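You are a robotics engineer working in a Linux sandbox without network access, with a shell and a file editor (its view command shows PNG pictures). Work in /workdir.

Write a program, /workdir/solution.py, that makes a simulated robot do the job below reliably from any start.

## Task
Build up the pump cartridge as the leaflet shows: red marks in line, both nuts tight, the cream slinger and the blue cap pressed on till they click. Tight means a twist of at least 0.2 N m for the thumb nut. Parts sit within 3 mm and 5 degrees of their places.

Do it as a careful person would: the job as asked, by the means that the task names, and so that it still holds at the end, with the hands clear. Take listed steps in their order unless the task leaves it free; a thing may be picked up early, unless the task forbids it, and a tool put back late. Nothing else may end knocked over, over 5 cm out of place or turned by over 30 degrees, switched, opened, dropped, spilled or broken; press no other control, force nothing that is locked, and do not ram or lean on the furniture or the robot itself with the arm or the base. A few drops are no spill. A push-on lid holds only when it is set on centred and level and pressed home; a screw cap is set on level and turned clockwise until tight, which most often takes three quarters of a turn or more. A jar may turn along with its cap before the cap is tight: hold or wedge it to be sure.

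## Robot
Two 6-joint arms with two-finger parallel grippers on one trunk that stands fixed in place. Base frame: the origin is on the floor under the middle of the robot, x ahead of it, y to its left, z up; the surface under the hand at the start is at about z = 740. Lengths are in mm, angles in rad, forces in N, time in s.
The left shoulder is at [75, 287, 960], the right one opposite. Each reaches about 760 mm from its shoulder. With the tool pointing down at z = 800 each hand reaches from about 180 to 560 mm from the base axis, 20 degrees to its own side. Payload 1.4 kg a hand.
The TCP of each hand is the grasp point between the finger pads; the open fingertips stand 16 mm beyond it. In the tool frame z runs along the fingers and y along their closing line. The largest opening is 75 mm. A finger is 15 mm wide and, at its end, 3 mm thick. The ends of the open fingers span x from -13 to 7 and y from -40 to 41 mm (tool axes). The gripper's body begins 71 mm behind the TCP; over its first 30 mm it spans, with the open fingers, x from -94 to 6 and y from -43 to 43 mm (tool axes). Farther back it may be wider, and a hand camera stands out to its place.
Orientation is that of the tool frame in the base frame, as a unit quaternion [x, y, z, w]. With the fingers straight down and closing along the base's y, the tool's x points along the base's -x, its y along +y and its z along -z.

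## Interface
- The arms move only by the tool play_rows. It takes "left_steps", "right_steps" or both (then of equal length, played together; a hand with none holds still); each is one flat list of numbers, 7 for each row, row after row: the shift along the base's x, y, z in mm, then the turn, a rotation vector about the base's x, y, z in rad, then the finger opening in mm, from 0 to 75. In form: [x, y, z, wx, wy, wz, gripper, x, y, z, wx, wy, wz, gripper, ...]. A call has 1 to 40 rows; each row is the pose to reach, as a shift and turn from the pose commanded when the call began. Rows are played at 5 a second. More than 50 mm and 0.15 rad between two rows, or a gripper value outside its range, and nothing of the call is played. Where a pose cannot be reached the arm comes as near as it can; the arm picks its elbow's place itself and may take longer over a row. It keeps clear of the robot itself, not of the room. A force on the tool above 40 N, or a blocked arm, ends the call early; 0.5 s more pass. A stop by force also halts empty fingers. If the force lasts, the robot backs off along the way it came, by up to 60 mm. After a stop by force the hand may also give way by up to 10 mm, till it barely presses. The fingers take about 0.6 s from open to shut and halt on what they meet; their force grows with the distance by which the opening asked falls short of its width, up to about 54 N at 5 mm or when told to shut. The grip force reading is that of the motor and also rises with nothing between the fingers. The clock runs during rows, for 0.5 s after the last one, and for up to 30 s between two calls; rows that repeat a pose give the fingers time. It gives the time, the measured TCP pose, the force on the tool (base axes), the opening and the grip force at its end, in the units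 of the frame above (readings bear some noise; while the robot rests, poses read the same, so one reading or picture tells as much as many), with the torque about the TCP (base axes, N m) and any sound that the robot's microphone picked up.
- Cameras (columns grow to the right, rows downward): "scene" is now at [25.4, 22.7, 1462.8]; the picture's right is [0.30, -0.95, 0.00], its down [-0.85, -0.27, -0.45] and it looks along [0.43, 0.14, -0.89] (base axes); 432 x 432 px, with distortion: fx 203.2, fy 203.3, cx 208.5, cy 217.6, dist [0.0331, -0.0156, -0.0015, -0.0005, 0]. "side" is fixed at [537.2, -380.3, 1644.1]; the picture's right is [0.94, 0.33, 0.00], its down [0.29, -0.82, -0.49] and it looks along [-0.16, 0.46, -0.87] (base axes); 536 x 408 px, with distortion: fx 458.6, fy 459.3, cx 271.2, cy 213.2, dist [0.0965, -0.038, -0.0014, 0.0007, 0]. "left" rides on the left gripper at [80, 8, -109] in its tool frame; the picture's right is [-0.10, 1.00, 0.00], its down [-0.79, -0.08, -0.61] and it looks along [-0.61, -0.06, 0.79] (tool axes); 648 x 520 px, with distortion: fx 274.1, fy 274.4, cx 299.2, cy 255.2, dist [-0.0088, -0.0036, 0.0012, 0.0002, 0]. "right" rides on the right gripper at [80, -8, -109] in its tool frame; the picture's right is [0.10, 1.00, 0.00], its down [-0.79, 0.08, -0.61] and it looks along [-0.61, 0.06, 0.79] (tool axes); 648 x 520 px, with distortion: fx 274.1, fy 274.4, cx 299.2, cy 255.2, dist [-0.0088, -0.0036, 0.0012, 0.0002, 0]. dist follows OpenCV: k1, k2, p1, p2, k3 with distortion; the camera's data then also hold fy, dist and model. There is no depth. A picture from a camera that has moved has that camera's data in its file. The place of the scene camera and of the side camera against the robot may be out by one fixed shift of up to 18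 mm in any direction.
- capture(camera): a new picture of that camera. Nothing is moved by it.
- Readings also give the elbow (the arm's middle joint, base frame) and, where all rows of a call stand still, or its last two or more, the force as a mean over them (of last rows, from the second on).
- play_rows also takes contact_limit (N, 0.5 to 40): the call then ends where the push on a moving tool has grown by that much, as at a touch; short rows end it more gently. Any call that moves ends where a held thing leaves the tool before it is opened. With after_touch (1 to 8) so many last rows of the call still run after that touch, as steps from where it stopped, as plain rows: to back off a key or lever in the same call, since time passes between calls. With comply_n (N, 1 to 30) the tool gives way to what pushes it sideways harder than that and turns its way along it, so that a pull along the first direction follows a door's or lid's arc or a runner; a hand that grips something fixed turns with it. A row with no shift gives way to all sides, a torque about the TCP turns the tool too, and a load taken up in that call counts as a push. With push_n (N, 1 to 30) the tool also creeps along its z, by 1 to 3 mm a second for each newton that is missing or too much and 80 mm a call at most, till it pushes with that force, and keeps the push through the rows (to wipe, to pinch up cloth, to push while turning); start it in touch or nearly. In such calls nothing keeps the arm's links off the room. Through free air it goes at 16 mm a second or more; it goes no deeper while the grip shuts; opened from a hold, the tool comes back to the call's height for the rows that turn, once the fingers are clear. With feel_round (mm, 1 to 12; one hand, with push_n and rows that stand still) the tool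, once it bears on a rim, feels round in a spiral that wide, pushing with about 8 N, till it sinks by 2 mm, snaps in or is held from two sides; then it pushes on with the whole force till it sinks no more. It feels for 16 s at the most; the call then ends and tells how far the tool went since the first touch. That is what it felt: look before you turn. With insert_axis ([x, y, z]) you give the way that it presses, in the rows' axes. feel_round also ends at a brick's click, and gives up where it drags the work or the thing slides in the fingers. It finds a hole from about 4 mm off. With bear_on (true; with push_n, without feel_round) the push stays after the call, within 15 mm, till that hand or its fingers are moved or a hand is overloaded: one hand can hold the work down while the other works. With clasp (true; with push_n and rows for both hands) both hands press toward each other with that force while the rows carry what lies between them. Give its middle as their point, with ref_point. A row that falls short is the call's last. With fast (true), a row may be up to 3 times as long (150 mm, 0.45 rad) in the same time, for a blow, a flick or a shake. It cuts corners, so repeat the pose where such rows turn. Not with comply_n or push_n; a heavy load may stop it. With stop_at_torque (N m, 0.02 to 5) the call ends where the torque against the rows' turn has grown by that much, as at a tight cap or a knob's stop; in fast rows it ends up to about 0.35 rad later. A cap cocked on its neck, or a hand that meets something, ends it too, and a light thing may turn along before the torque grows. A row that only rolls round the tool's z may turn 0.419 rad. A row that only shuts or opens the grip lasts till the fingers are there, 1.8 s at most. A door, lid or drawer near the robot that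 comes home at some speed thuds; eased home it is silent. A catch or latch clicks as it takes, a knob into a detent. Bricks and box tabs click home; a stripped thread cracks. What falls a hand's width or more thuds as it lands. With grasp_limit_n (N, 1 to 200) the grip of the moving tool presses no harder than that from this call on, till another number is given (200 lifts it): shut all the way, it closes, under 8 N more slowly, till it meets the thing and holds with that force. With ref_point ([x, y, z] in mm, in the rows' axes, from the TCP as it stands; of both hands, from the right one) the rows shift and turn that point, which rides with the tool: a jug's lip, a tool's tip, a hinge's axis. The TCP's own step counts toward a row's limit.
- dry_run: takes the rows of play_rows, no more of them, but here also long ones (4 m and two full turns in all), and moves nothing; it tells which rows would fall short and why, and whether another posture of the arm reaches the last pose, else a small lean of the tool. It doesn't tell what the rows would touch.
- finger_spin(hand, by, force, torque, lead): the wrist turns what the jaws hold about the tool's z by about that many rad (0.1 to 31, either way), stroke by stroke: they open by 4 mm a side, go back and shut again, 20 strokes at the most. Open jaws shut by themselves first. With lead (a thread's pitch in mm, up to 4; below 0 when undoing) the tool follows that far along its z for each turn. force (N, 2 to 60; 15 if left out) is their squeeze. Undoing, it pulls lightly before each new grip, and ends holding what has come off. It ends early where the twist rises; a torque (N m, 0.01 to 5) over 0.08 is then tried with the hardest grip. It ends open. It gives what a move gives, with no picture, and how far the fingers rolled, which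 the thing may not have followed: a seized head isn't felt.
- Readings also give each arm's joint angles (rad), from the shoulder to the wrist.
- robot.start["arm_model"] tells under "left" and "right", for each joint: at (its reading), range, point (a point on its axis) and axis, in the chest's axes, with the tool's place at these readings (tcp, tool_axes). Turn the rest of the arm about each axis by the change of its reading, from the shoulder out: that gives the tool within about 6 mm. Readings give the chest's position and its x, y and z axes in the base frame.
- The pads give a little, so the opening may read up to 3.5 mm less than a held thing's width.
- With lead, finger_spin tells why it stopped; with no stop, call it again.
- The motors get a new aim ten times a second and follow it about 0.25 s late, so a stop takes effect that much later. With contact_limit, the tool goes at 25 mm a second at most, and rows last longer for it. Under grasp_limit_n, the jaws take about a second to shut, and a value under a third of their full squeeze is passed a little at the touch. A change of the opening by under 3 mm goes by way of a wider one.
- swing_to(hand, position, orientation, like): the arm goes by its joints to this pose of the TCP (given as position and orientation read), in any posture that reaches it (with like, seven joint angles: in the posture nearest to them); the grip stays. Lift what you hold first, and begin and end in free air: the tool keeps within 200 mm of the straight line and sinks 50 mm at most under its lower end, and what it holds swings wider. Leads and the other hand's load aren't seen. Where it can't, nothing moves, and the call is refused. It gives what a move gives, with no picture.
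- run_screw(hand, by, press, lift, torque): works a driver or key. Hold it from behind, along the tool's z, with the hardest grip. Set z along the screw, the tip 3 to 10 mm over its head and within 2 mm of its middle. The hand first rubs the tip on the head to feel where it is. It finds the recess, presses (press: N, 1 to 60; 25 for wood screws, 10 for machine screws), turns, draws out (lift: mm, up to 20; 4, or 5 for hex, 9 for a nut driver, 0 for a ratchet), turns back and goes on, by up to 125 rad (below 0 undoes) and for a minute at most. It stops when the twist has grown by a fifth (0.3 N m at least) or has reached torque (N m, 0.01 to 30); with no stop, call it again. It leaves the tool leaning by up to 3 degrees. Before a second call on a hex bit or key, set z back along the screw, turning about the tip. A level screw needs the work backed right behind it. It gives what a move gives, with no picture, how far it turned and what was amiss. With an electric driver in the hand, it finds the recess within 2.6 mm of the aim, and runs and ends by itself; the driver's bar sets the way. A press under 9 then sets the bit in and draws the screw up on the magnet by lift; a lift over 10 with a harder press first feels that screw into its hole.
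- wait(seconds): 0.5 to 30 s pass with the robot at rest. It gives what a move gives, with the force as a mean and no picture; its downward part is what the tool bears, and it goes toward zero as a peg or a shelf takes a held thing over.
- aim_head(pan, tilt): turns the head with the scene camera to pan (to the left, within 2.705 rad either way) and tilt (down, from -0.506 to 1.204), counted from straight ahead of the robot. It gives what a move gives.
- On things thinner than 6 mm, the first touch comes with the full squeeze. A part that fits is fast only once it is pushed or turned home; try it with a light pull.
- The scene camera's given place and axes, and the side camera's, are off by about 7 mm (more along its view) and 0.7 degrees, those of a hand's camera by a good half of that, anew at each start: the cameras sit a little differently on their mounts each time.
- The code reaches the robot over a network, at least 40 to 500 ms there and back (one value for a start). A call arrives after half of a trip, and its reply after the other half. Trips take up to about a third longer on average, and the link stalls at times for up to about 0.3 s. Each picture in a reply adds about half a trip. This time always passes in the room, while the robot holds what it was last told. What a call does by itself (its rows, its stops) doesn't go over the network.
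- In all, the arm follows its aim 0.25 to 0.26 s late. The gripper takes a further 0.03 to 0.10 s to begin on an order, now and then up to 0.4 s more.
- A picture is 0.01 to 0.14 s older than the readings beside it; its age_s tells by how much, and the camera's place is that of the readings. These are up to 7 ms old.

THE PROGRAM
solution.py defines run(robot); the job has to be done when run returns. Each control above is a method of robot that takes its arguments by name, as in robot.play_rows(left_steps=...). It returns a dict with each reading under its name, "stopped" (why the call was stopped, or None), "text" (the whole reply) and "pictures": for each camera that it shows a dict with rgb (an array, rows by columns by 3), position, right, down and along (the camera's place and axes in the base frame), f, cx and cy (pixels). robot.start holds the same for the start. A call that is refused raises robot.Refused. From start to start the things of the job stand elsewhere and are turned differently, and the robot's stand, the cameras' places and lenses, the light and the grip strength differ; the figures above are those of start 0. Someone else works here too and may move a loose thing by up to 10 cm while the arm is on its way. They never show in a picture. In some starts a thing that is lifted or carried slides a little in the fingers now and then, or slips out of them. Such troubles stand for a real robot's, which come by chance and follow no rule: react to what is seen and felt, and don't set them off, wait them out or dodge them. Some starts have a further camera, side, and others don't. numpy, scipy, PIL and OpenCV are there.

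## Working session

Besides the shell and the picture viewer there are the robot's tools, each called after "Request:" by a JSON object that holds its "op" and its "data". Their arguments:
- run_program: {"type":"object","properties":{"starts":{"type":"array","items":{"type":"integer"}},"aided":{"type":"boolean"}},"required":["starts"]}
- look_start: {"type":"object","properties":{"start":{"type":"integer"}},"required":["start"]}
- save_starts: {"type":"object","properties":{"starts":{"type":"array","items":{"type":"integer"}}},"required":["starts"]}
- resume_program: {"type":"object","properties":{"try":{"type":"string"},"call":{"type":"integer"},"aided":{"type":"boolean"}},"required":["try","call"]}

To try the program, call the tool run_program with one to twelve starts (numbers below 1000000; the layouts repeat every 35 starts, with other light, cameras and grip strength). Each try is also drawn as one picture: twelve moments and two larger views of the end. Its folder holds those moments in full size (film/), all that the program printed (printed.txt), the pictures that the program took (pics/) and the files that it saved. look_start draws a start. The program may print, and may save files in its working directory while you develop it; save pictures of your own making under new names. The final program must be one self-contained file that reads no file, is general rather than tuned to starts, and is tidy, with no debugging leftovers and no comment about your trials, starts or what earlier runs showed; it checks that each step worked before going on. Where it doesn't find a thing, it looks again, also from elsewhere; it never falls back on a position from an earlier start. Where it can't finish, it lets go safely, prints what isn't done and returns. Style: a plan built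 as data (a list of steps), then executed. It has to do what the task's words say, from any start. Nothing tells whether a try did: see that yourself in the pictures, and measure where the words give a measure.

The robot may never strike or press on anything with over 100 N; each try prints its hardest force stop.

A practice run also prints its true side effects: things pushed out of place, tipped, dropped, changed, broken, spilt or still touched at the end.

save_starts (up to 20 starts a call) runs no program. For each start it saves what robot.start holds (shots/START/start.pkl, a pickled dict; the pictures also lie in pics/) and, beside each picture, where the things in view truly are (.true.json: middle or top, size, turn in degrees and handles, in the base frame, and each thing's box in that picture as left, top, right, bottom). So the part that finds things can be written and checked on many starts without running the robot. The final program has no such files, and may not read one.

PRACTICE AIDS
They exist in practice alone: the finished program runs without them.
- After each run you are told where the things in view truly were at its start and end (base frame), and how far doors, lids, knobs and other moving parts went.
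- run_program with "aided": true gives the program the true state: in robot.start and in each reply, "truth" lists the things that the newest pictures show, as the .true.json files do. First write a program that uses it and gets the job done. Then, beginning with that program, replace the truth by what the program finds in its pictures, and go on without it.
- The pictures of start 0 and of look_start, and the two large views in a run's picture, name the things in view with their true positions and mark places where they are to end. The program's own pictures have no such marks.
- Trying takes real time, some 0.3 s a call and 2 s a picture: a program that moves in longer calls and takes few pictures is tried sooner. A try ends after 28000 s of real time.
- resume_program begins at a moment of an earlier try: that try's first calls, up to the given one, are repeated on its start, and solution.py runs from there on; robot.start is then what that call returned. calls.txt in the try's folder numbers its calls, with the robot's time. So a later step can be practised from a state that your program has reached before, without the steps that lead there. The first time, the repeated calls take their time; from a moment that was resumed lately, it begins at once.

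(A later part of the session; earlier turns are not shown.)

```bash
cd /workdir; cat src/i_grips.py src/j_survey.py
```

```text
# ---------------------------------------------------------------- choosing grips

STANDOFF = 45.0
LEAST_GAP = 1.0
LEANS = np.r_[angles(48), -np.array([41, 48, 49.5, 51, 54, 55.5, 57.5]) * DEG]  # finest for the farthest reach


@dataclass
class Grips:
    """Ways to hold a thing: the tool's poses in the thing's frame, with the width (0: not known), opening and cost."""

    G: np.ndarray
    width: np.ndarray
    opening: np.ndarray
    cost: np.ndarray

    def __getitem__(self, k):
        return Grips(self.G[k], self.width[k], self.opening[k], self.cost[k])

    def best(self, count=1):
        order = np.argsort(self.cost)[:count]
        return self[order[np.isfinite(self.cost[order])]]

    def turned(self, kind):
        """The same grips on each side of the thing that is alike."""
        count = len(kind.symmetries)
        return Grips((kind.symmetries[:, None] @ self.G).reshape(-1, 4, 4),
                     *(np.tile(values, count) for values in (self.width, self.opening, self.cost)))

    def __len__(self):
        return len(self.cost)


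def pad_depth(points):
    """How far points in the tool's frame lie inside the fingers' outline, seen along the closing line."""
    x, z = points[..., 0], points[..., 2]
    return np.minimum.reduce([TIP - z, 7 - x, 0.76 * (x - np.interp(z, CUTS[0], CUTS[1]))])


@lru_cache(None)
def grips_of(kind):
    """Each pinch at each lean. It costs more where the pads only just reach the part or clear the rest of it."""
    found = []
    for across, width, middle, cost in kind.pinches:
        along = X if across[2] else -Z
        square = pose(middle, np.c_[np.cross(across, along), across, along])
        G = (square @ turn(Z, angles(2))[:, None] @ turn(Y, LEANS) @ pose(-PAD)).reshape(-1, 4, 4)
        points = apply(inv(G), kind.shape.cloud)
        shut, clear, wide = (hand_distance(points, width + least, width + most).min(1)
                             for least, most in ((0, 6), (6, 7), (0, 16)))
        depth = np.where(np.abs(points[..., 1]) > width / 2 - 1, pad_depth(points), 0).max(1)
        opening = np.minimum(width + np.where(wide > -0.5, 16, 7), WIDEST)
        costs = cost + 1.5 * np.maximum(2.4 - clear, 0) + np.maximum(3.5 - depth, 0)
        found += [(G[k], width, opening[k], costs[k]) for k in np.flatnonzero(shut > -0.5)]
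    return Grips(*(np.array(column, float) for column in zip(*found))).turned(kind)


def posture_cost(arm, poses, opening):
    """How awkward it is for the arm to go through each set of poses (endless where it can't)."""
    cost, far_links = np.zeros(len(opening)), link_balls(arm.world.other(arm), RAISED_POSTURE)
    for T in poses:
        some = np.flatnonzero(np.isfinite(cost))
        q = arm.inverse(T[some])
        room = arm.room(q)
        able = room > 0.03
        cost[some[~able]] = np.inf
        some, q = some[able], q[able]
        gap = np.minimum(arm_gap(arm, q, opening[some]), ball_gap(hand_balls(arm, q, 40), far_links) - 45)
        awkward = 3 * np.maximum(0.25 - room[able], 0) + np.where(gap > 0, np.maximum(10 - gap, 0) / 20, np.inf)
        cost[some] = np.maximum(cost[some], awkward)
    return cost


def gap_cost(gap, least=LEAST_GAP):
    return np.where(gap > least, 0.1 * np.maximum(4.5 - gap, 0) ** 2, np.inf)


def miss_cost(world, tools):
    """The cost of gripping much as the fingers did when they missed."""
    scale = np.array([0.5, 0.5, 0.5, 25])
    return sum(2 * np.exp(-(((tools - T) / scale) ** 2).sum((1, 2))) for T in world.misses)


def picking(arm, thing, T):
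    """The grips of a thing that lies at T, at what they cost this arm. For a low one the fingertips go on the floor."""
    grips, bodies = grips_of(thing.kind), arm.world.obstacles(thing)
    tools, opening = T @ grips.G, grips.opening.copy()
    floor = floor_under(apply(T, [thing.shape.centre]), bodies)
    pads, tips = (apply(tools, points)[..., 2].min(1) - floor for points in ([PAD], spread(TIP_CORNERS, opening)))
    lift = np.clip(0.5 - tips, 0, 6.5) * (pads > 1)
    tools = raised(tools, lift)
    back, lean = tools @ pose(-STANDOFF * Z), np.pi - tilt_of(tools)
    cost = grips.cost + 0.3 * lift + np.where(lean < 1.3, 0.3 * lean, np.inf)
    some = np.flatnonzero(np.isfinite(cost))
    cost[some] += posture_cost(arm, [tools[some], back[some], raised(tools[some], 30)], opening[some])
    some = np.flatnonzero(np.isfinite(cost))
    some = some[hand_gap(back[some], opening[some], opening[some], bodies) > 4]
    gap = np.zeros(len(cost))
    gap[some] = hand_gap(tools[some], grips.width[some], opening[some], bodies)
    tight = some[gap[some] < LEAST_GAP]
    opening[tight], cost[tight] = grips.width[tight] + 7, cost[tight] + 0.6
    gap[tight] = hand_gap(tools[tight], grips.width[tight], opening[tight], bodies)
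    cost += gap_cost(gap) + miss_cost(arm.world, tools)
    return Grips(inv(T) @ raised(tools, -np.minimum(lift, 1.5)), grips.width, opening, cost)


def hold_cost(kind, G, opening):
    """How poorly fingers that close from this opening at each of these poses would hold a part."""
    points, normals = kind.shape.skin
    local = apply(inv(G), points).astype(np.float32)
    y, depth = local[..., 1], pad_depth(local)
    cost = gap_cost(hand_distance(local, opening[:, None], opening[:, None]).min(1) + 1)
    for margin in (0, 2, 4):
        between_pads, touches = (depth > margin) & (np.abs(y) < opening[:, None] / 2), []
        for side in (1, -1):
            out = np.where(between_pads, side * y, -99)
            share = np.exp(2.5 * (out - out.max(1, keepdims=True)))
            share /= share.sum(1, keepdims=True)
            on_flat = np.clip(((share * depth).sum(1, keepdims=True) - margin - 1) / 2, 0, 1)
            touches.append((share @ points, unit((1 - on_flat) * (share @ normals) + on_flat * side * G[:, :3, 1])))
        (one, facing), (other, opposite) = touches
        line = unit(one - other + 1e-3)
        wedge, skewed = norm(facing + opposite, axis=1), norm(line - (facing - opposite) / 2, axis=1)
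        swing = kind.mass * norm(np.cross(kind.shape.centre - one, line), axis=1) / 25
        cost += np.where(between_pads.any(1), np.minimum(3 * wedge ** 2 + 2 * skewed ** 2 + swing ** 2, 3), 3)
    return cost


def improvised(arm, thing):
    """Grips of any slant for a part that lies too far off or too hemmed in for the usual ones, bred from random ones."""
    points, normals = thing.shape.skin
    outward, count = thing.centre - arm.chain.points[0], 30000
    traits = RANDOM.uniform((-0.9, 0, -1.2, 0, 0, 0, 12), (0.9, 1.15, 1.2, 0, 0, 0, WIDEST), (count, 7))
    traits[:, 6] = np.minimum(traits[:, 6], 2 * thing.shape.radius + 12)
    bodies, kept, costs = arm.world.obstacles(thing), traits[:0], np.zeros(0)

    def tools(traits):
        yaw, lean, roll = traits[:, :3].T
        return (pose(traits[:, 3:6]) @ turn(Z, np.arctan2(outward[1], outward[0]) + yaw) @ turn(Y, -lean) @ DOWN
                @ turn(Z, roll) @ pose(-PAD))

    touched, across = RANDOM.integers(len(points), size=count), tools(traits)[:, :3, 1]
    facing = (normals[touched] @ thing.T[:3, :3].T * across).sum(1)
    traits[:, 3:6] = apply(thing.T, points[touched]) - (np.sign(facing) * (traits[:, 6] / 2 - 5))[:, None] * across
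    traits = traits[np.abs(facing) > 0.7]
    for stray in np.linspace(1.8, 0.3, 14):
        traits = traits[np.isfinite(posture_cost(arm, [tools(traits)], traits[:, 6]))][:3000]
        traits = traits[hand_gap(tools(traits), traits[:, 6], traits[:, 6], [thing.body], 1) > 0][:500]
        T, opening = tools(traits), traits[:, 6]
        gap = hand_gap(T, opening - 12, opening, bodies)
        cost = np.minimum(gap_cost(gap), 3 + np.abs(gap - LEAST_GAP) / 2) + hold_cost(thing.kind, inv(thing.T) @ T, opening)
        cost += posture_cost(arm, [T, T @ pose(-STANDOFF * Z), raised(T, 30)], opening) + miss_cost(arm.world, T)
        order = np.argsort(np.r_[costs, cost])[:25]
        kept, costs = np.r_[kept, traits][order], np.r_[costs, cost][order]
        traits = np.repeat(kept, 16, 0)
        traits = traits + stray * RANDOM.normal(0, (0.07, 0.04, 0.09, 2, 2, 1.2, 2), traits.shape)
        traits[:, 6] = np.clip(traits[:, 6], 12, WIDEST)
    return Grips(inv(thing.T) @ tools(kept), np.zeros(len(kept)), kept[:, 6], np.where(costs < 9, costs, np.inf))


def placing(arm, grips, thing, seat, lowest, highest, lean_cost=1.0, least=0.0):
    """The grips at what they cost this arm for lowering a thing from one height over its seat to another."""
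    tools, opening = seat @ grips.G, np.minimum(grips.width + 5, WIDEST)
    lean = np.pi - tilt_of(tools)
    cost = grips.cost + np.where(lean < 1.6, lean_cost * lean * (1 + lean) + 7 * np.maximum(lean - 0.95, 0), np.inf)
    some = np.flatnonzero(np.isfinite(cost))
    cost[some] += posture_cost(arm, [raised(tools[some], h) for h in (lowest, highest)], opening[some])
    gap, bodies = np.where(np.isfinite(cost), 5.0, least), arm.world.obstacles(thing)
    for height in lowest + np.array([0, 7, 15, 28, 45]):
        some = np.flatnonzero(gap > least)
        gap[some] = np.minimum(gap[some], hand_gap(raised(tools[some], height), grips.width[some], opening[some], bodies))
    return Grips(grips.G, grips.width, grips.opening, cost + gap_cost(gap, least))


def fingertip_poses(kind):
    """The ways to set the shut fingertips on the top of a part."""
    leans = np.arange(-52.5, 40, 7.5) * DEG
    corners = np.outer(PAD[0] - 4.5 * np.sign(leans), X) + TIP * Z
    G = pose(kind.size[2] * Z) @ turn(Z, angles(24))[:, None] @ DOWN @ turn(Y, leans) @ pose(-corners)
    return Grips(G.reshape(-1, 4, 4), *np.zeros((3, 24 * len(leans))))


def on_any_side(grips, kind):
    """The cost of each grip when the thing may be put down with any of its like sides forward."""
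    count = len(kind.symmetries)
    return np.tile(grips.cost.reshape(count, -1).min(0), count)


@dataclass
class Meeting:
    """Where one hand passes a thing to the other: the giver's posture and the taker's grip."""

    cost: float
    q: np.ndarray = None
    grip: Grips = None


def meeting(giver, held, wanted, count=2500):
    """The best way to pass a thing from the giver's grip into one of the wanted grips of the other hand."""
    taker = giver.world.other(giver)
    tools, opening = inv(held.G) @ wanted.G, np.minimum(wanted.width + 12, wanted.opening)
    bulk = HAND_BALLS[HAND_BALLS[:, 2] < -30]
    own = spread(bulk, held.width + 12), bulk[:, 3]
    some = np.flatnonzero(np.isfinite(wanted.cost))
    some = some[ball_gap((apply(tools[some], spread(bulk, opening[some])), bulk[:, 3]), own) > 5]
    some = some[np.argsort(wanted.cost[some] + tools[some, 2, 2])][:400]
    fingers = [(gripper(round(width)), pose()) for width in (held.width, min(held.width + 8, WIDEST))]
    gap = np.minimum.reduce([hand_gap(pose(ahead * Z) @ tools[some] @ pose(-back * Z), wanted.width[some], opening[some],
                                      fingers, floor=-np.inf) for ahead, back in ((0, 0), (10, 0), (0, 10))])
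    cost = wanted.cost[some] + 2 * gap_cost(gap - 0.5)
    keep = np.argsort(cost)[:min(60, np.isfinite(cost).sum())]
    if len(keep) == 0:
        return Meeting(np.inf)
    pick = RANDOM.choice(keep, count)
    some, cost = some[pick], cost[pick]
    side = giver.chain.side
    yaw, pitch, spin = RANDOM.uniform((-110, -10, -180), (10, 100, 180), (count, 3)).T * DEG
    place = RANDOM.uniform((330, -110, 830), (480, 110, 990), (count, 3))
    T = pose(place) @ turn(Z, side * yaw) @ turn(Y, -pitch) @ DOWN @ turn(Z, spin)
    pairs = [(T, T @ tools[some]), (T @ pose(-STANDOFF * Z), T @ tools[some] @ pose(-STANDOFF * Z))]
    cost = cost + (place[:, 2] - 830) / 150
    for one, other in pairs:
        able = np.flatnonzero(np.isfinite(cost))
        q, p = giver.inverse(one[able]), taker.inverse(other[able])
        room = np.minimum(giver.room(q), taker.room(p))
        cost[able] += np.where(room > 0.06, 2 * np.maximum(0.3 - room, 0), np.inf)
        able, q, p = able[room > 0.06], q[room > 0.06], p[room > 0.06]
        gaps = [mutual_gap(giver, q, taker, p, False)]
        for arm, posture in ((giver, q), (taker, p)):
            gaps += [arm_gap(arm, posture, 40), body_gap(hand_balls(arm, posture, 40), arm.world.obstacles()) - 25]
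        cost[able[np.minimum.reduce(gaps) < 5]] = np.inf
    k = cost.argmin()
    grip = Grips(wanted.G[some[k]], wanted.width[some[k]], opening[some[k]], cost[k])
    return Meeting(cost[k], giver.inverse(T[k]), grip)


def stroke(arm, nut):
    """The longest clockwise turn that the arm can give a nut in one grip: its worth, that grip and the angle."""
    grips = placing(arm, grips_of(NUT), nut, nut.T, 0, 30, 3)
    cost = np.where(grips.width > 20, grips.cost, np.inf).reshape(ROUND, -1)
    q = arm.inverse(nut.T @ grips.G).reshape(ROUND, -1, 6)
    worst, best = cost, (-np.inf, None, 0)
    step_cost = np.where(norm(q - np.roll(q, 1, 0), axis=2) < 0.7, np.roll(cost, 1, 0), np.inf)
    for count in range(1, 13):
        worst = np.maximum(worst, np.roll(step_cost, count - 1, 0))
        best = max(best, (3 * np.log(count) - worst.min(), grips[worst.argmin()], angles(ROUND)[count]),
                   key=lambda option: option[0])
    return best


# ---------------------------------------------------------------- taking stock of the bench

# Where the cameras go for a view of the whole bench: x, y, z, and the tool's yaw and pitch in degrees.
OUTLOOKS = {"left": [(260, 200, 1000, -60, 5), (230, 60, 1020, -25, -5), (330, 20, 1010, -15, 15),
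                     (400, 150, 1010, -10, 15), (420, 330, 1010, 0, 15), (390, 480, 1010, 10, 15),
                     (335, 590, 1010, 32, 14), (230, 500, 1030, 10, -5), (220, 290, 1030, 0, -10)],
            "right": [(220, -290, 1030, 0, -10), (420, -290, 1010, 0, 15), (400, -150, 1010, 10, 15),
                      (330, -20, 1010, 15, 15), (230, -60, 1020, 25, -5), (260, -200, 1000, 60, 5)]}
LOOSE_PARTS = [PLATES, ROTORS, [NUT, NUT, BUSH], [SLINGER], [CAP], [VALVE], [SHORT_VANE] * 2,
               [LONG_VANE] * 2, [WASHER] * 2, [PIN] * 2]


def sweep(world):
    """Pictures of the whole bench from both hands."""
    pictures = []
    for arm in world.arms:
        world.other(arm).withdraw()
        for x, y, z, yaw, pitch in OUTLOOKS[arm.name] * (arm.held is None):
            T = flat(x, y, z, yaw * DEG) @ turn(Y, -pitch * DEG) @ DOWN @ pose(-arm.chain.mount[:3, 3])
            arm.travel(arm.chain.inverse(T), 2)
            pictures.append(arm.look())
            sight_fixtures(world, pictures[-1], np.array([x + 120, y, TABLE]))
    world.right.withdraw()
    return pictures


def replay(world, pictures):
    """Go through earlier pictures, with the model's arms put where they were for each."""
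    now = [(arm.q, arm.opening) for arm in world.arms]
    for picture in pictures:
        for arm, posture in zip(world.arms, picture.postures):
            arm.moved(*posture)
        picture.arm.slacken(0)
        world.place(picture, picture.arm)
        yield picture
    for arm, posture in zip(world.arms, now):
        arm.moved(*posture)


def common_rays(pictures):
    """Features that two of the pictures show: the numbers of these two, and the ray in each camera's frame."""
    sift, pairs, rays = cv2.SIFT_create(500, contrastThreshold=0.015), [], []
    found = [sift.detectAndCompute(p.rgb, 1 - widened(p.cover(p.grippers), 15)) for p in pictures]
    for (a, (points, marks)), (b, (others, other_marks)) in combinations(enumerate(found), 2):
        if min(len(points), len(others)) > 1 and pictures[a].distance(pictures[b].T[:3, 3]) < 230:
            matches = [best for best, next_best in cv2.BFMatcher().knnMatch(marks, other_marks, 2)
                       if best.distance < 0.7 * next_best.distance]
            pairs += [(a, b)] * len(matches)
            rays += [(pictures[a].ray(points[m.queryIdx].pt), pictures[b].ray(others[m.trainIdx].pt)) for m in matches]
    return np.reshape(pairs, (-1, 2)).astype(int).T, np.reshape(rays, (-1, 2, 3, 1)).swapaxes(0, 1)


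def learn_wrist(arm, pictures):
    """Learn how the camera sits from the fingertips, then the wrist's offsets from making common rays meet."""
    world, wrist = arm.world, np.r_[arm.columns][arm.WRIST]
    for picture in replay(world, pictures[:3]):
        world.sight(picture, arm, arm, Fingertips(arm.opening))
    pairs, rays = common_rays(pictures)
    q = np.array([arm.q + arm.error(arm.q) for _ in replay(world, pictures)])

    def misses(offsets):
        cameras = (arm.chain.forward(q + np.r_[0, 0, 0, offsets]) @ arm.camera.local)[pairs]
        one, other = (cameras[..., :3, :3] @ rays)[..., 0]
        across = unit(np.cross(cameras[1, :, :3, 3] - cameras[0, :, :3, 3], one))
        return np.r_[(across * other).sum(1), 0.02 * offsets]

    offsets = np.zeros(3)
    for scale in (0.05, 0.02, 0.008):
        offsets = least_squares(misses, offsets, loss="cauchy", f_scale=scale).x
    world.measure(np.eye(len(world.P))[wrist], offsets, np.full(3, (0.7 + 30 / (len(pairs[0]) + 1)) * DEG))


def find_fixture(world, kind, pictures, area):
    """The pictures don't agree yet, so the stand is sought in single ones."""
    best = Finding()
    known = [thing.body for thing in world.things if thing.kind.colour is not WOOD]
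    for spot in islice(spots(kind, pictures, known, area), 4):
        singles = [[view.picture] for view in best_views(pictures, spot[:3, 3], 100, [], 3)]
        for some in singles if kind is STAND else [pictures]:
            best = max(best, identify([kind], spot, some, world.bodies(), 15))
            if best.merit > (0.62 if kind is STAND else 0.4):
                return best
    return best


def by_nearness(world, point):
    """The arms that hold nothing, the one nearer to the point first."""
    return sorted((arm for arm in world.arms if not arm.held), key=lambda arm: norm(arm.chain.points[0] - point))


def follow_tray(world, picture, tray):
    """See whether a tray has been pushed a little, and with it all that lies on it."""
    for thing in world.things:
        if thing.parent is None and thing.kind not in FIXTURES and floor_under([thing.centre], [tray.body]) > TABLE:
            thing.attach(tray)
    doubt = world.P.copy()
    tray.loosen(scatter((12, 12, 0), (0, 0, 5)))
    if world.sight(picture, picture.arm, tray, tray.shape).quality < 0.45:
        world.P = doubt


def sight_fixtures(world, picture, point):
    for thing in world.things:
        if thing.kind in (STAND, PARTS_TRAY, PLATE_TRAY) and norm(thing.centre - point) < thing.shape.radius + 70:
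            fit = world.sight(picture, picture.arm, thing, thing.shape)
            if thing.kind is not STAND and fit.seen > 400 and fit.quality < 0.2:
                follow_tray(world, picture, thing)


def close_looks(world, point, diameter, elevations=(75, 40, 40)):
    """Pictures of a place from near by and from several sides."""
    pictures = []
    for arm in by_nearness(world, point):
        world.other(arm).make_room(point)
        for elevation in elevations[len(pictures):]:
            picture = arm.look_at(ring(point, diameter + 15), elevation, floor=TABLE + 75,
                                  taken=[taken.T[:3, 3] for taken in pictures])
            if picture:
                sight_fixtures(world, picture, point)
                pictures.append(picture)
        if len(pictures) == len(elevations):
            break
    return pictures


def work_area(world):
    """The cells of the grid that lie on the bench, in an arm's reach and not under the leaflet."""
    leaflet, = world.all(LEAFLET)
    x, y, _ = np.moveaxis(apply(inv(leaflet.T), GRID), -1, 0)
    beside = (x < -leaflet.kind.size[0] / 2 - 10) | (np.abs(y) > leaflet.kind.size[1] / 2 + 15)
    return world.bench & beside & np.any([within(arm.chain.points[0], 770) for arm in world.arms], axis=0)


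def find_loose(world, kinds, pictures, area=True, least=0.18):
    """Add those of some kinds of one colour that the world model lacks and the pictures show."""
    missing = list(kinds)
    for thing in world.things:
        if thing.kind in missing:
            missing.remove(thing.kind)
    known = [thing.body for thing in world.things if thing.kind.colour is not WOOD]
    doubtful = []

    def accept(finding):
        gap, centre = gap_below(finding.kind.shape, finding.T, world.bodies()), apply(finding.T, finding.kind.shape.centre)
        if finding.kind in missing and gap > -4 and all(norm(twin.centre - centre) > 9 for twin in world.all(finding.kind)):
            missing.remove(finding.kind)
            world.add(finding.kind, raised(finding.T, -min(gap, 3)), scatter(3, 3)).proof = finding.proof

    for spot in islice(spots(kinds[0], pictures, known, work_area(world) & area), len(missing) + 3 if missing else 0):
        point, sought = spot[:3, 3], list(dict.fromkeys(missing))
        if any(thing.shape.hull.distance(apply(inv(thing.T), [point])) < 3 for thing in world.things if thing.kind in kinds):
            continue
        finding = identify(sought, spot, pictures, world.bodies())
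        if finding.merit < 0.45 or tilt_of(finding.T) > 0.1:
            close = close_looks(world, point, kinds[0].size[0])
            for spot in islice(spots(kinds[0], close, known, work_area(world) & within(point, 50)), 1 if close else 0):
                closer = identify(sought, spot, close, world.bodies(), 8)
                finding = closer if closer.merit > min(finding.merit, 0.6) - 0.2 else finding
        if finding.merit > 0.35:
            accept(finding)
        elif finding.merit > least:
            doubtful.append(finding)
        if not missing:
            return
    for finding in sorted(doubtful, reverse=True):
        accept(finding)


def find_fixtures(world, pictures):
    world.start_afresh()
    for arm in world.arms:
        learn_wrist(arm, [picture for picture in pictures if picture.arm is arm])
    for kind in FIXTURES:
        area = bench_outline(list(replay(world, pictures)))
        for thing in world.things:
            area &= norm(GRID - thing.centre, axis=2) > 150
        finding = find_fixture(world, kind, pictures, area)
        if finding.merit < 0.25:
            raise Trouble(f"the {kind.name} is not to be seen")
        thing = world.add(kind, flat(*finding.T[:2, 3], TABLE, yaw_of(finding.T)), scatter((10, 10, 0.1), (0.02, 0.02, 2)))
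        for picture in replay(world, sorted(pictures, key=lambda picture: picture.distance(thing.centre))):
            world.sight(picture, picture.arm, thing, thing.shape, 0.45 if kind is STAND else 0.3)
    stand, pictures = world.stand, list(replay(world, pictures))
    either_way = [(STAND, T) for T in stand.T @ turn(Z, angles(2))]
    if recognise(either_way, scatter(1, 0.5), pictures, []).T[:3, 0] @ stand.T[:3, 0] < 0:
        stand.reframe(turn(Z, np.pi))
    world.bench = bench_outline(pictures)
    outline = GRID[world.bench > 0][:, :2].astype(np.float32)
    square = turn(Z, wrap(cv2.minAreaRect(outline)[2] * DEG, np.pi / 2))
    world.wall = square @ pose((0, (outline @ square[:2, 1]).min() + 5, 0))


def find_nested(world, kind, pictures):
    """Add the parts of a kind that stand in the parts tray's holders, looking closely where the pictures don't do."""
    def recognised(pictures):
        return recognise([(kind, tray.T @ nest)], scatter((1.5, 1.5, 0.5), 1), pictures, world.bodies(), False)

    tray, = world.all(PARTS_TRAY)
    for nest in NESTS.get(kind, ()):
        point = apply(tray.T @ nest, kind.shape.centre)
        if len(world.all(kind)) < 2 and all(norm(thing.centre - point) > 20 for thing in world.all(kind)):
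            finding = recognised(pictures)
            if finding.merit < 0.25:
                finding = recognised(close_looks(world, point, 20, (45, 45)))
            if finding.merit > 0.25:
                world.add(kind, finding.T, scatter(2, 2))


def find_parts(world, pictures):
    for kind in NESTS:
        find_nested(world, kind, pictures)
    for kinds in LOOSE_PARTS:
        find_loose(world, kinds, pictures)


def within(point, radius):
    return norm(GRID[..., :2] - point[:2], axis=2) < radius


def seek_stand(world):
    """Find the stand again after it has moved a little."""
    stand = world.stand
    pictures = close_looks(world, stand.T[:3, 3], 240, (70, 50))
    for spot in islice(spots(STAND, pictures, [], within(stand.centre, 140)), 1 if pictures else 0):
        finding = identify([STAND], spot, pictures, [], 10)
        if finding.merit > 0.3:
            yaw = yaw_of(stand.T) + wrap(yaw_of(finding.T) - yaw_of(stand.T), np.pi)
            stand.reset(flat(*finding.T[:2, 3], TABLE, yaw), scatter((3, 3, 0.1), (0.02, 0.02, 1.5)))
            world.sight(pictures[-1], pictures[-1].arm, stand, stand.shape)


def seek(world, kind, point):
    """Look for a part round the place where it was last, in ever wider circles."""
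    kinds, = [kinds for kinds in LOOSE_PARTS if kind in kinds]
    point, count = np.r_[point[:2], TABLE + 15], len(world.all(kind))
    find_nested(world, kind, [])
    for diameter in kind.size[0] + np.array([60, 220]):
        pictures = len(world.all(kind)) == count and close_looks(world, point, diameter, (75, 50, 50))
        if pictures:
            find_loose(world, kinds, pictures, within(point, diameter / 2 + 20), 0.3)
```

```bash
cd /workdir; cat src/k_handle.py src/z_run.py
```

```text
# ---------------------------------------------------------------- taking, passing on and putting down

def held_grip(arm):
    """The grip that the arm has on what it holds."""
    return Grips(inv(arm.held.local)[None], *np.array([[arm.width], [arm.width], [0.0 if arm.firm else np.inf]]))


def sighted(world, picture, thing):
    least = 0.18 if thing.kind.colour is BROWN else 0.38 if thing.kind in PLATES else 0.28
    return picture is not None and world.sight(picture, picture.arm, thing, thing.shape, least).quality >= least


def tell_way_round(world, thing):
    """Look at a part's sign till it is plain which way round the part lies."""
    (_, face, flip), eyes = SIGNS[thing.kind], []
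    for elevation, arm in product((45, 30), by_nearness(world, thing.centre)):
        if abs(thing.proof) < 20:
            world.other(arm).make_room(thing.centre)
            picture = arm.look_at(ring(thing.centre, 60), elevation, taken=eyes, along=thing.T[:3, :3] @ face)
            if sighted(world, picture, thing):
                eyes.append(picture.T[:3, 3])
                thing.proof += way_round(thing.kind, thing.T, [picture], world.bodies(thing))
    if thing.proof < 0:
        thing.reframe(flip)
        thing.proof *= -1


def may_have_slid(thing, shift, angle):
    """Allow for a held thing having slid along the pads and swung between them."""
    thing.loosen(scatter((shift, 0.15, shift), (0.7, angle, 0.7), inv(thing.local) @ pose(PAD)))


def sight_held(arm, picture):
    """Find the held thing in the fingers, where it may have slid a little, or more if the picture says so."""
    world, thing = arm.world, arm.held
    may_have_slid(thing, 1.2, 4)
    plain, doubt = world.sight(picture, picture.arm, thing, thing.shape, np.inf).quality, world.P.copy()
    may_have_slid(thing, 4, 12)
    if world.sight(picture, picture.arm, thing, thing.shape, np.inf).quality < plain + 0.12:
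        world.P = doubt
    return sighted(world, picture, thing)


def reach_for(arm, thing, grip):
    """Bring the open fingers round a thing, looking at it twice on the way."""
    world = arm.world

    def tool(back):
        return thing.T @ grip.G @ pose(-back * Z)

    arm.settle(arm.way_to(arm.inverse(tool(STANDOFF)), grip.opening), grip.opening)
    standing = not thing.in_hand and abs(thing.T[2, 2]) > 0.995
    if not thing.in_hand:
        thing.loosen(scatter(2.5, 3, pose(thing.shape.centre)))
    if standing and thing.kind not in (STAND, *NESTS):
        foot = apply(thing.T, thing.shape.corners)[:, 2].min()
        world.rest(thing, thing.T[2, 3] - foot + (TABLE if foot < TABLE + 7.5 else TABLE + 15))
    for back in (18, 0):
        picture = arm.look()
        sight_fixtures(world, picture, thing.centre)
        if thing.in_hand:
            world.sight(picture, arm, thing.parent, Fingertips(thing.parent.opening))
        if not sighted(world, picture, thing) and back:
            if not thing.in_hand:
                world.lose(thing)
            raise Trouble(f"the {thing.kind.name} is not where it was")
        arm.settle(arm.straight(tool(back + 16), tool(back), pace=12))


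def close_on(arm, thing, grip):
    """Shut the fingers, make sure that the thing is between them, and reckon where it now sits."""
    def shortfall():
        return norm((thing.T @ grip.G - arm.T)[:3, 3])

    if shortfall() > 2.5:
        arm.shake([arm.goal])
    before = inv(arm.T) @ thing.T
    if shortfall() < 8:
        arm.play([arm.goal] * 6, 0)
    width = arm.opening
    if not max(grip.width - 4, 1.2) < width < (grip.width + 2.5 if grip.width else grip.opening - 1.5):
        arm.grip(grip.opening)
        if not thing.in_hand:
            arm.world.lose(thing)
        raise Trouble(f"the fingers, {width} mm apart, missed the {thing.kind.name}")
    off = untwist(pose(-PAD) @ before @ grip.G @ pose(PAD)) * (1, 0, 1, 0, 1, 0)
    arm.held, arm.width, arm.firm = thing, grip.width or width + 1, grip.width > 0
    thing.reset(pose(PAD) @ twist(off) @ pose(-PAD) @ inv(grip.G), scatter(0.15, 0.5) if arm.firm else scatter(3, 8), arm)
    may_have_slid(thing, 0.7, 2)


def pick(arm, thing, grip):
    arm.world.other(arm).make_room(thing.centre)
    reach_for(arm, thing, grip)
    tool = arm.T
    try:
        close_on(arm, thing, grip)
        arm.line(raised(arm.forward(arm.goal), 30), pace=8)
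    except Trouble:
        arm.world.misses.append(tool)
        raise
    if not arm.firm:
        sight_held(arm, arm.look())


def let_go(arm, opening, parent=None):
    """Take the strain out of the arm and open the fingers."""
    thing, arm.held = arm.held, None
    thing.attach(parent)
    arm.push = np.zeros(6)
    arm.play([arm.q] * 2)
    arm.grip(opening)


def pass_on(giver, plan):
    """Hand the held thing to the other arm."""
    world, thing = giver.world, giver.held
    taker = world.other(giver)
    giver.settle(giver.way_to(plan.q))
    sight_held(giver, giver.look())
    reach_for(taker, thing, plan.grip)
    close_on(taker, thing, plan.grip)
    giver.held = None
    giver.grip(giver.width + 8)
    giver.line(giver.forward(giver.goal) @ pose(-STANDOFF * Z), pace=12)
    taker.line(taker.forward(taker.goal) @ pose(-STANDOFF / 2 * Z))


def on_bench(world, points):
    cells = np.round((points[..., :2] - GRID[0, 0, :2]) / CELL).astype(int).clip(0, np.array(GRID.shape[:2]) - 1)
    return world.bench[cells[..., 0], cells[..., 1]].all(-1)


def reach_of(arm, points):
    return norm((points - arm.chain.points[0])[..., :2], axis=-1)


def resting_places(arm, taker, keep_free=()):
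    """Poses of the tool that put the held thing on a free place in the taker's reach: upright, or else as it hangs."""
    world, thing = arm.world, arm.held
    shape, grip, (tray,) = thing.shape, held_grip(arm), world.all(PLATE_TRAY)
    places = RANDOM.uniform((180, -450, TABLE), (600, 620, TABLE), (5000, 3))
    on_tray = np.all(np.abs(apply(inv(tray.T), places)[:, :2]) < tray.kind.size[:2] / 2 - shape.radius - 8, axis=1)
    on_tray &= norm(places - apply(tray.T, TRAY_SLOT), axis=1) > 25
    gap = np.min([other.hull.distance(apply(inv(T), places + (8 + 15 * on_tray[:, None]) * Z))
                  + 99 * on_tray * (other is tray.shape) for other, T in [*world.obstacles(), *keep_free]], 0) - shape.radius
    places[:, 2] += 15 * on_tray
    worth = np.minimum(gap, 45) - sum(np.maximum(np.abs(reach_of(hand, places) - 340) - 80, 0) / 3 for hand in (arm, taker))
    worth[~on_bench(world, ring(places[:, None], 2 * shape.radius + 40)) | (gap < 3)] = -np.inf
    chosen = []
    while len(chosen) < 25 and np.isfinite(worth).any():
        chosen.append(pose(places[worth.argmax()]))
        worth[norm(places - chosen[-1][:3, 3], axis=1) < 40] = -np.inf
    for attitude in (pose(), pose(R=thing.T[:3, :3]), DOWN @ pose(R=thing.local[:3, :3]))[::2 if arm.firm else 1]:
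        lying = attitude @ pose(-shape.centre)
        lying = raised(lying, -apply(lying, shape.corners)[:, 2].min())
        ways = Grips(turn(Z, angles(24)) @ lying @ grip.G, *np.repeat([grip.width, grip.width, [0]], 24, axis=1))
        for place in chosen:
            yield from place @ RANDOM.permutation(placing(arm, ways, thing, place, 0, 60).best(24).G)[:4]


def set_down(arm, tool):
    """Put the held thing down. If it is not upright it may roll over, so it has to be looked for."""
    thing = arm.held
    arm.settle(arm.way_to(arm.inverse(raised(tool, 60))))
    arm.settle(arm.straight(raised(tool, 6)))
    arm.line(raised(tool, -4), pace=3)
    let_go(arm, arm.width + 14)
    arm.back_off()
    if tilt_of(thing.T) > 0.15 or not arm.firm:
        arm.world.lose(thing)


def plan_slide(world):
    """The shift that brings the stand into easy reach of the arms, and the parts that lie in its way."""
    stand, shifts = world.stand, np.array(list(product(range(-260, 1, 10), range(-150, 151, 10), [0])))
    nearer, farther = np.sort([reach_of(arm, stand.T[:3, 3] + shifts) for arm in world.arms], axis=0)
    cost = np.maximum(nearer - 425, 0) / 15 + np.maximum(farther - 480, 0) / 120 + norm(shifts, axis=1) / 250
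    cost += np.maximum(330 - stand.T[0, 3] - shifts[:, 0], 0) / 15
    touched = {}
    for thing in world.things[1:]:
        points, ways = apply(inv(stand.T) @ thing.T, thing.shape.cloud)[:, :2], (shifts @ stand.T[:3, :2])[:, None]
        gaps = np.array([(np.abs(points - share * ways) - STAND.size[:2] / 2).max(2).min(1) for share in np.arange(9) / 8])
        touched[thing] = gaps.min(0) < np.minimum(gaps[0] - 0.5, 22)
        cost[touched[thing]] += np.inf if thing.kind in FIXTURES else 1.5
    return shifts[cost.argmin()], [thing for thing in touched if touched[thing][cost.argmin()]]


def cheapest(options):
    """Of some entries that begin with a set of grips: the best grip of all, with the rest of its entry."""
    options = [(grips.best()[0], *rest) for grips, *rest in options if len(grips.best())]
    if not options:
        raise Trouble("no hand can get at it")
    return min(options, key=lambda option: option[0].cost)


def slide_stand(world, shift):
    """Slide the stand by its block or, a short way at a time as it may swing round, by a stud."""
    stand = world.stand
    options = [(picking(arm, stand, stand.T), arm) for arm in world.arms]
    for grips, arm in options:
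        grips.cost += picking(arm, stand, shifted(stand.T, shift)).cost
    grip, arm = cheapest(options)
    if grip.width < 10:
        shift = unit(shift) * min(norm(shift), 70)
    reach_for(arm, stand, grip)
    close_on(arm, stand, grip)
    try:
        arm.push = np.r_[12 * unit(shift), 0, 0, 0]
        arm.line(shifted(arm.forward(arm.goal), shift), pace=7)
    finally:
        let_go(arm, grip.opening)
        stand.reset(flat(*stand.T[:2, 3], TABLE, yaw_of(stand.T)), scatter((4, 4, 0.1), (0.02, 0.02, 4)))
        world.lose(stand)
    arm.line(arm.T @ pose(-STANDOFF * Z), pace=12)


def draw_nearer(arm, plate):
    """Draw a plate that no grip would hold to a free place nearer by, with the shut fingertips in its bore."""
    world, grips, ways = arm.world, fingertip_poses(plate.kind), []
    grips = placing(arm, grips, plate, plate.T, -5, 30)
    for shift in 130 * turn(Z, angles(48))[:, :3, 0]:
        points = apply(shifted(plate.T, np.outer(np.linspace(0, 1, 6), shift) + Z), plate.shape.cloud)
        gaps = np.min([shape.distance(apply(inv(T), points), 25).min(1) for shape, T in world.obstacles(plate)], 0)
        if gaps.min() > min(gaps[0], 4) - 0.5 and on_bench(world, ring(plate.centre + shift, 140)):
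            ways.append((placing(arm, grips, plate, shifted(plate.T, shift), -5, 30), shift))
            ways[-1][0].cost += reach_of(arm, plate.centre + shift) / 10 - gaps[-1] / 10
    grip, shift = cheapest(ways)
    reach_for(arm, plate, grip)
    T = raised(arm.forward(arm.goal), -7)
    plate.reset(shifted(plate.T, shift), scatter(3, 3))
    world.lose(plate)
    arm.shake(arm.straight(T, pace=5))
    arm.line(shifted(T, shift), pace=8)
    arm.back_off()


def run(robot):
    fitter, left_to_do = Fitter(robot), list(PLAN)
    try:
        fitter.persist(fitter.survey)
        with suppress(Trouble):
            fitter.persist(fitter.bring_stand_near)
        while left_to_do:
            fitter.persist(fitter.carry_out, left_to_do[0])
            left_to_do.pop(0)
        print("The cartridge is built up.")
    except (Trouble, robot.Refused) as trouble:
        print(f"Stopped: {trouble}. Not done: " + ", ".join(step.kind.name for step in left_to_do))
    with suppress(Trouble, robot.Refused):
        fitter.persist(fitter.leave)
```

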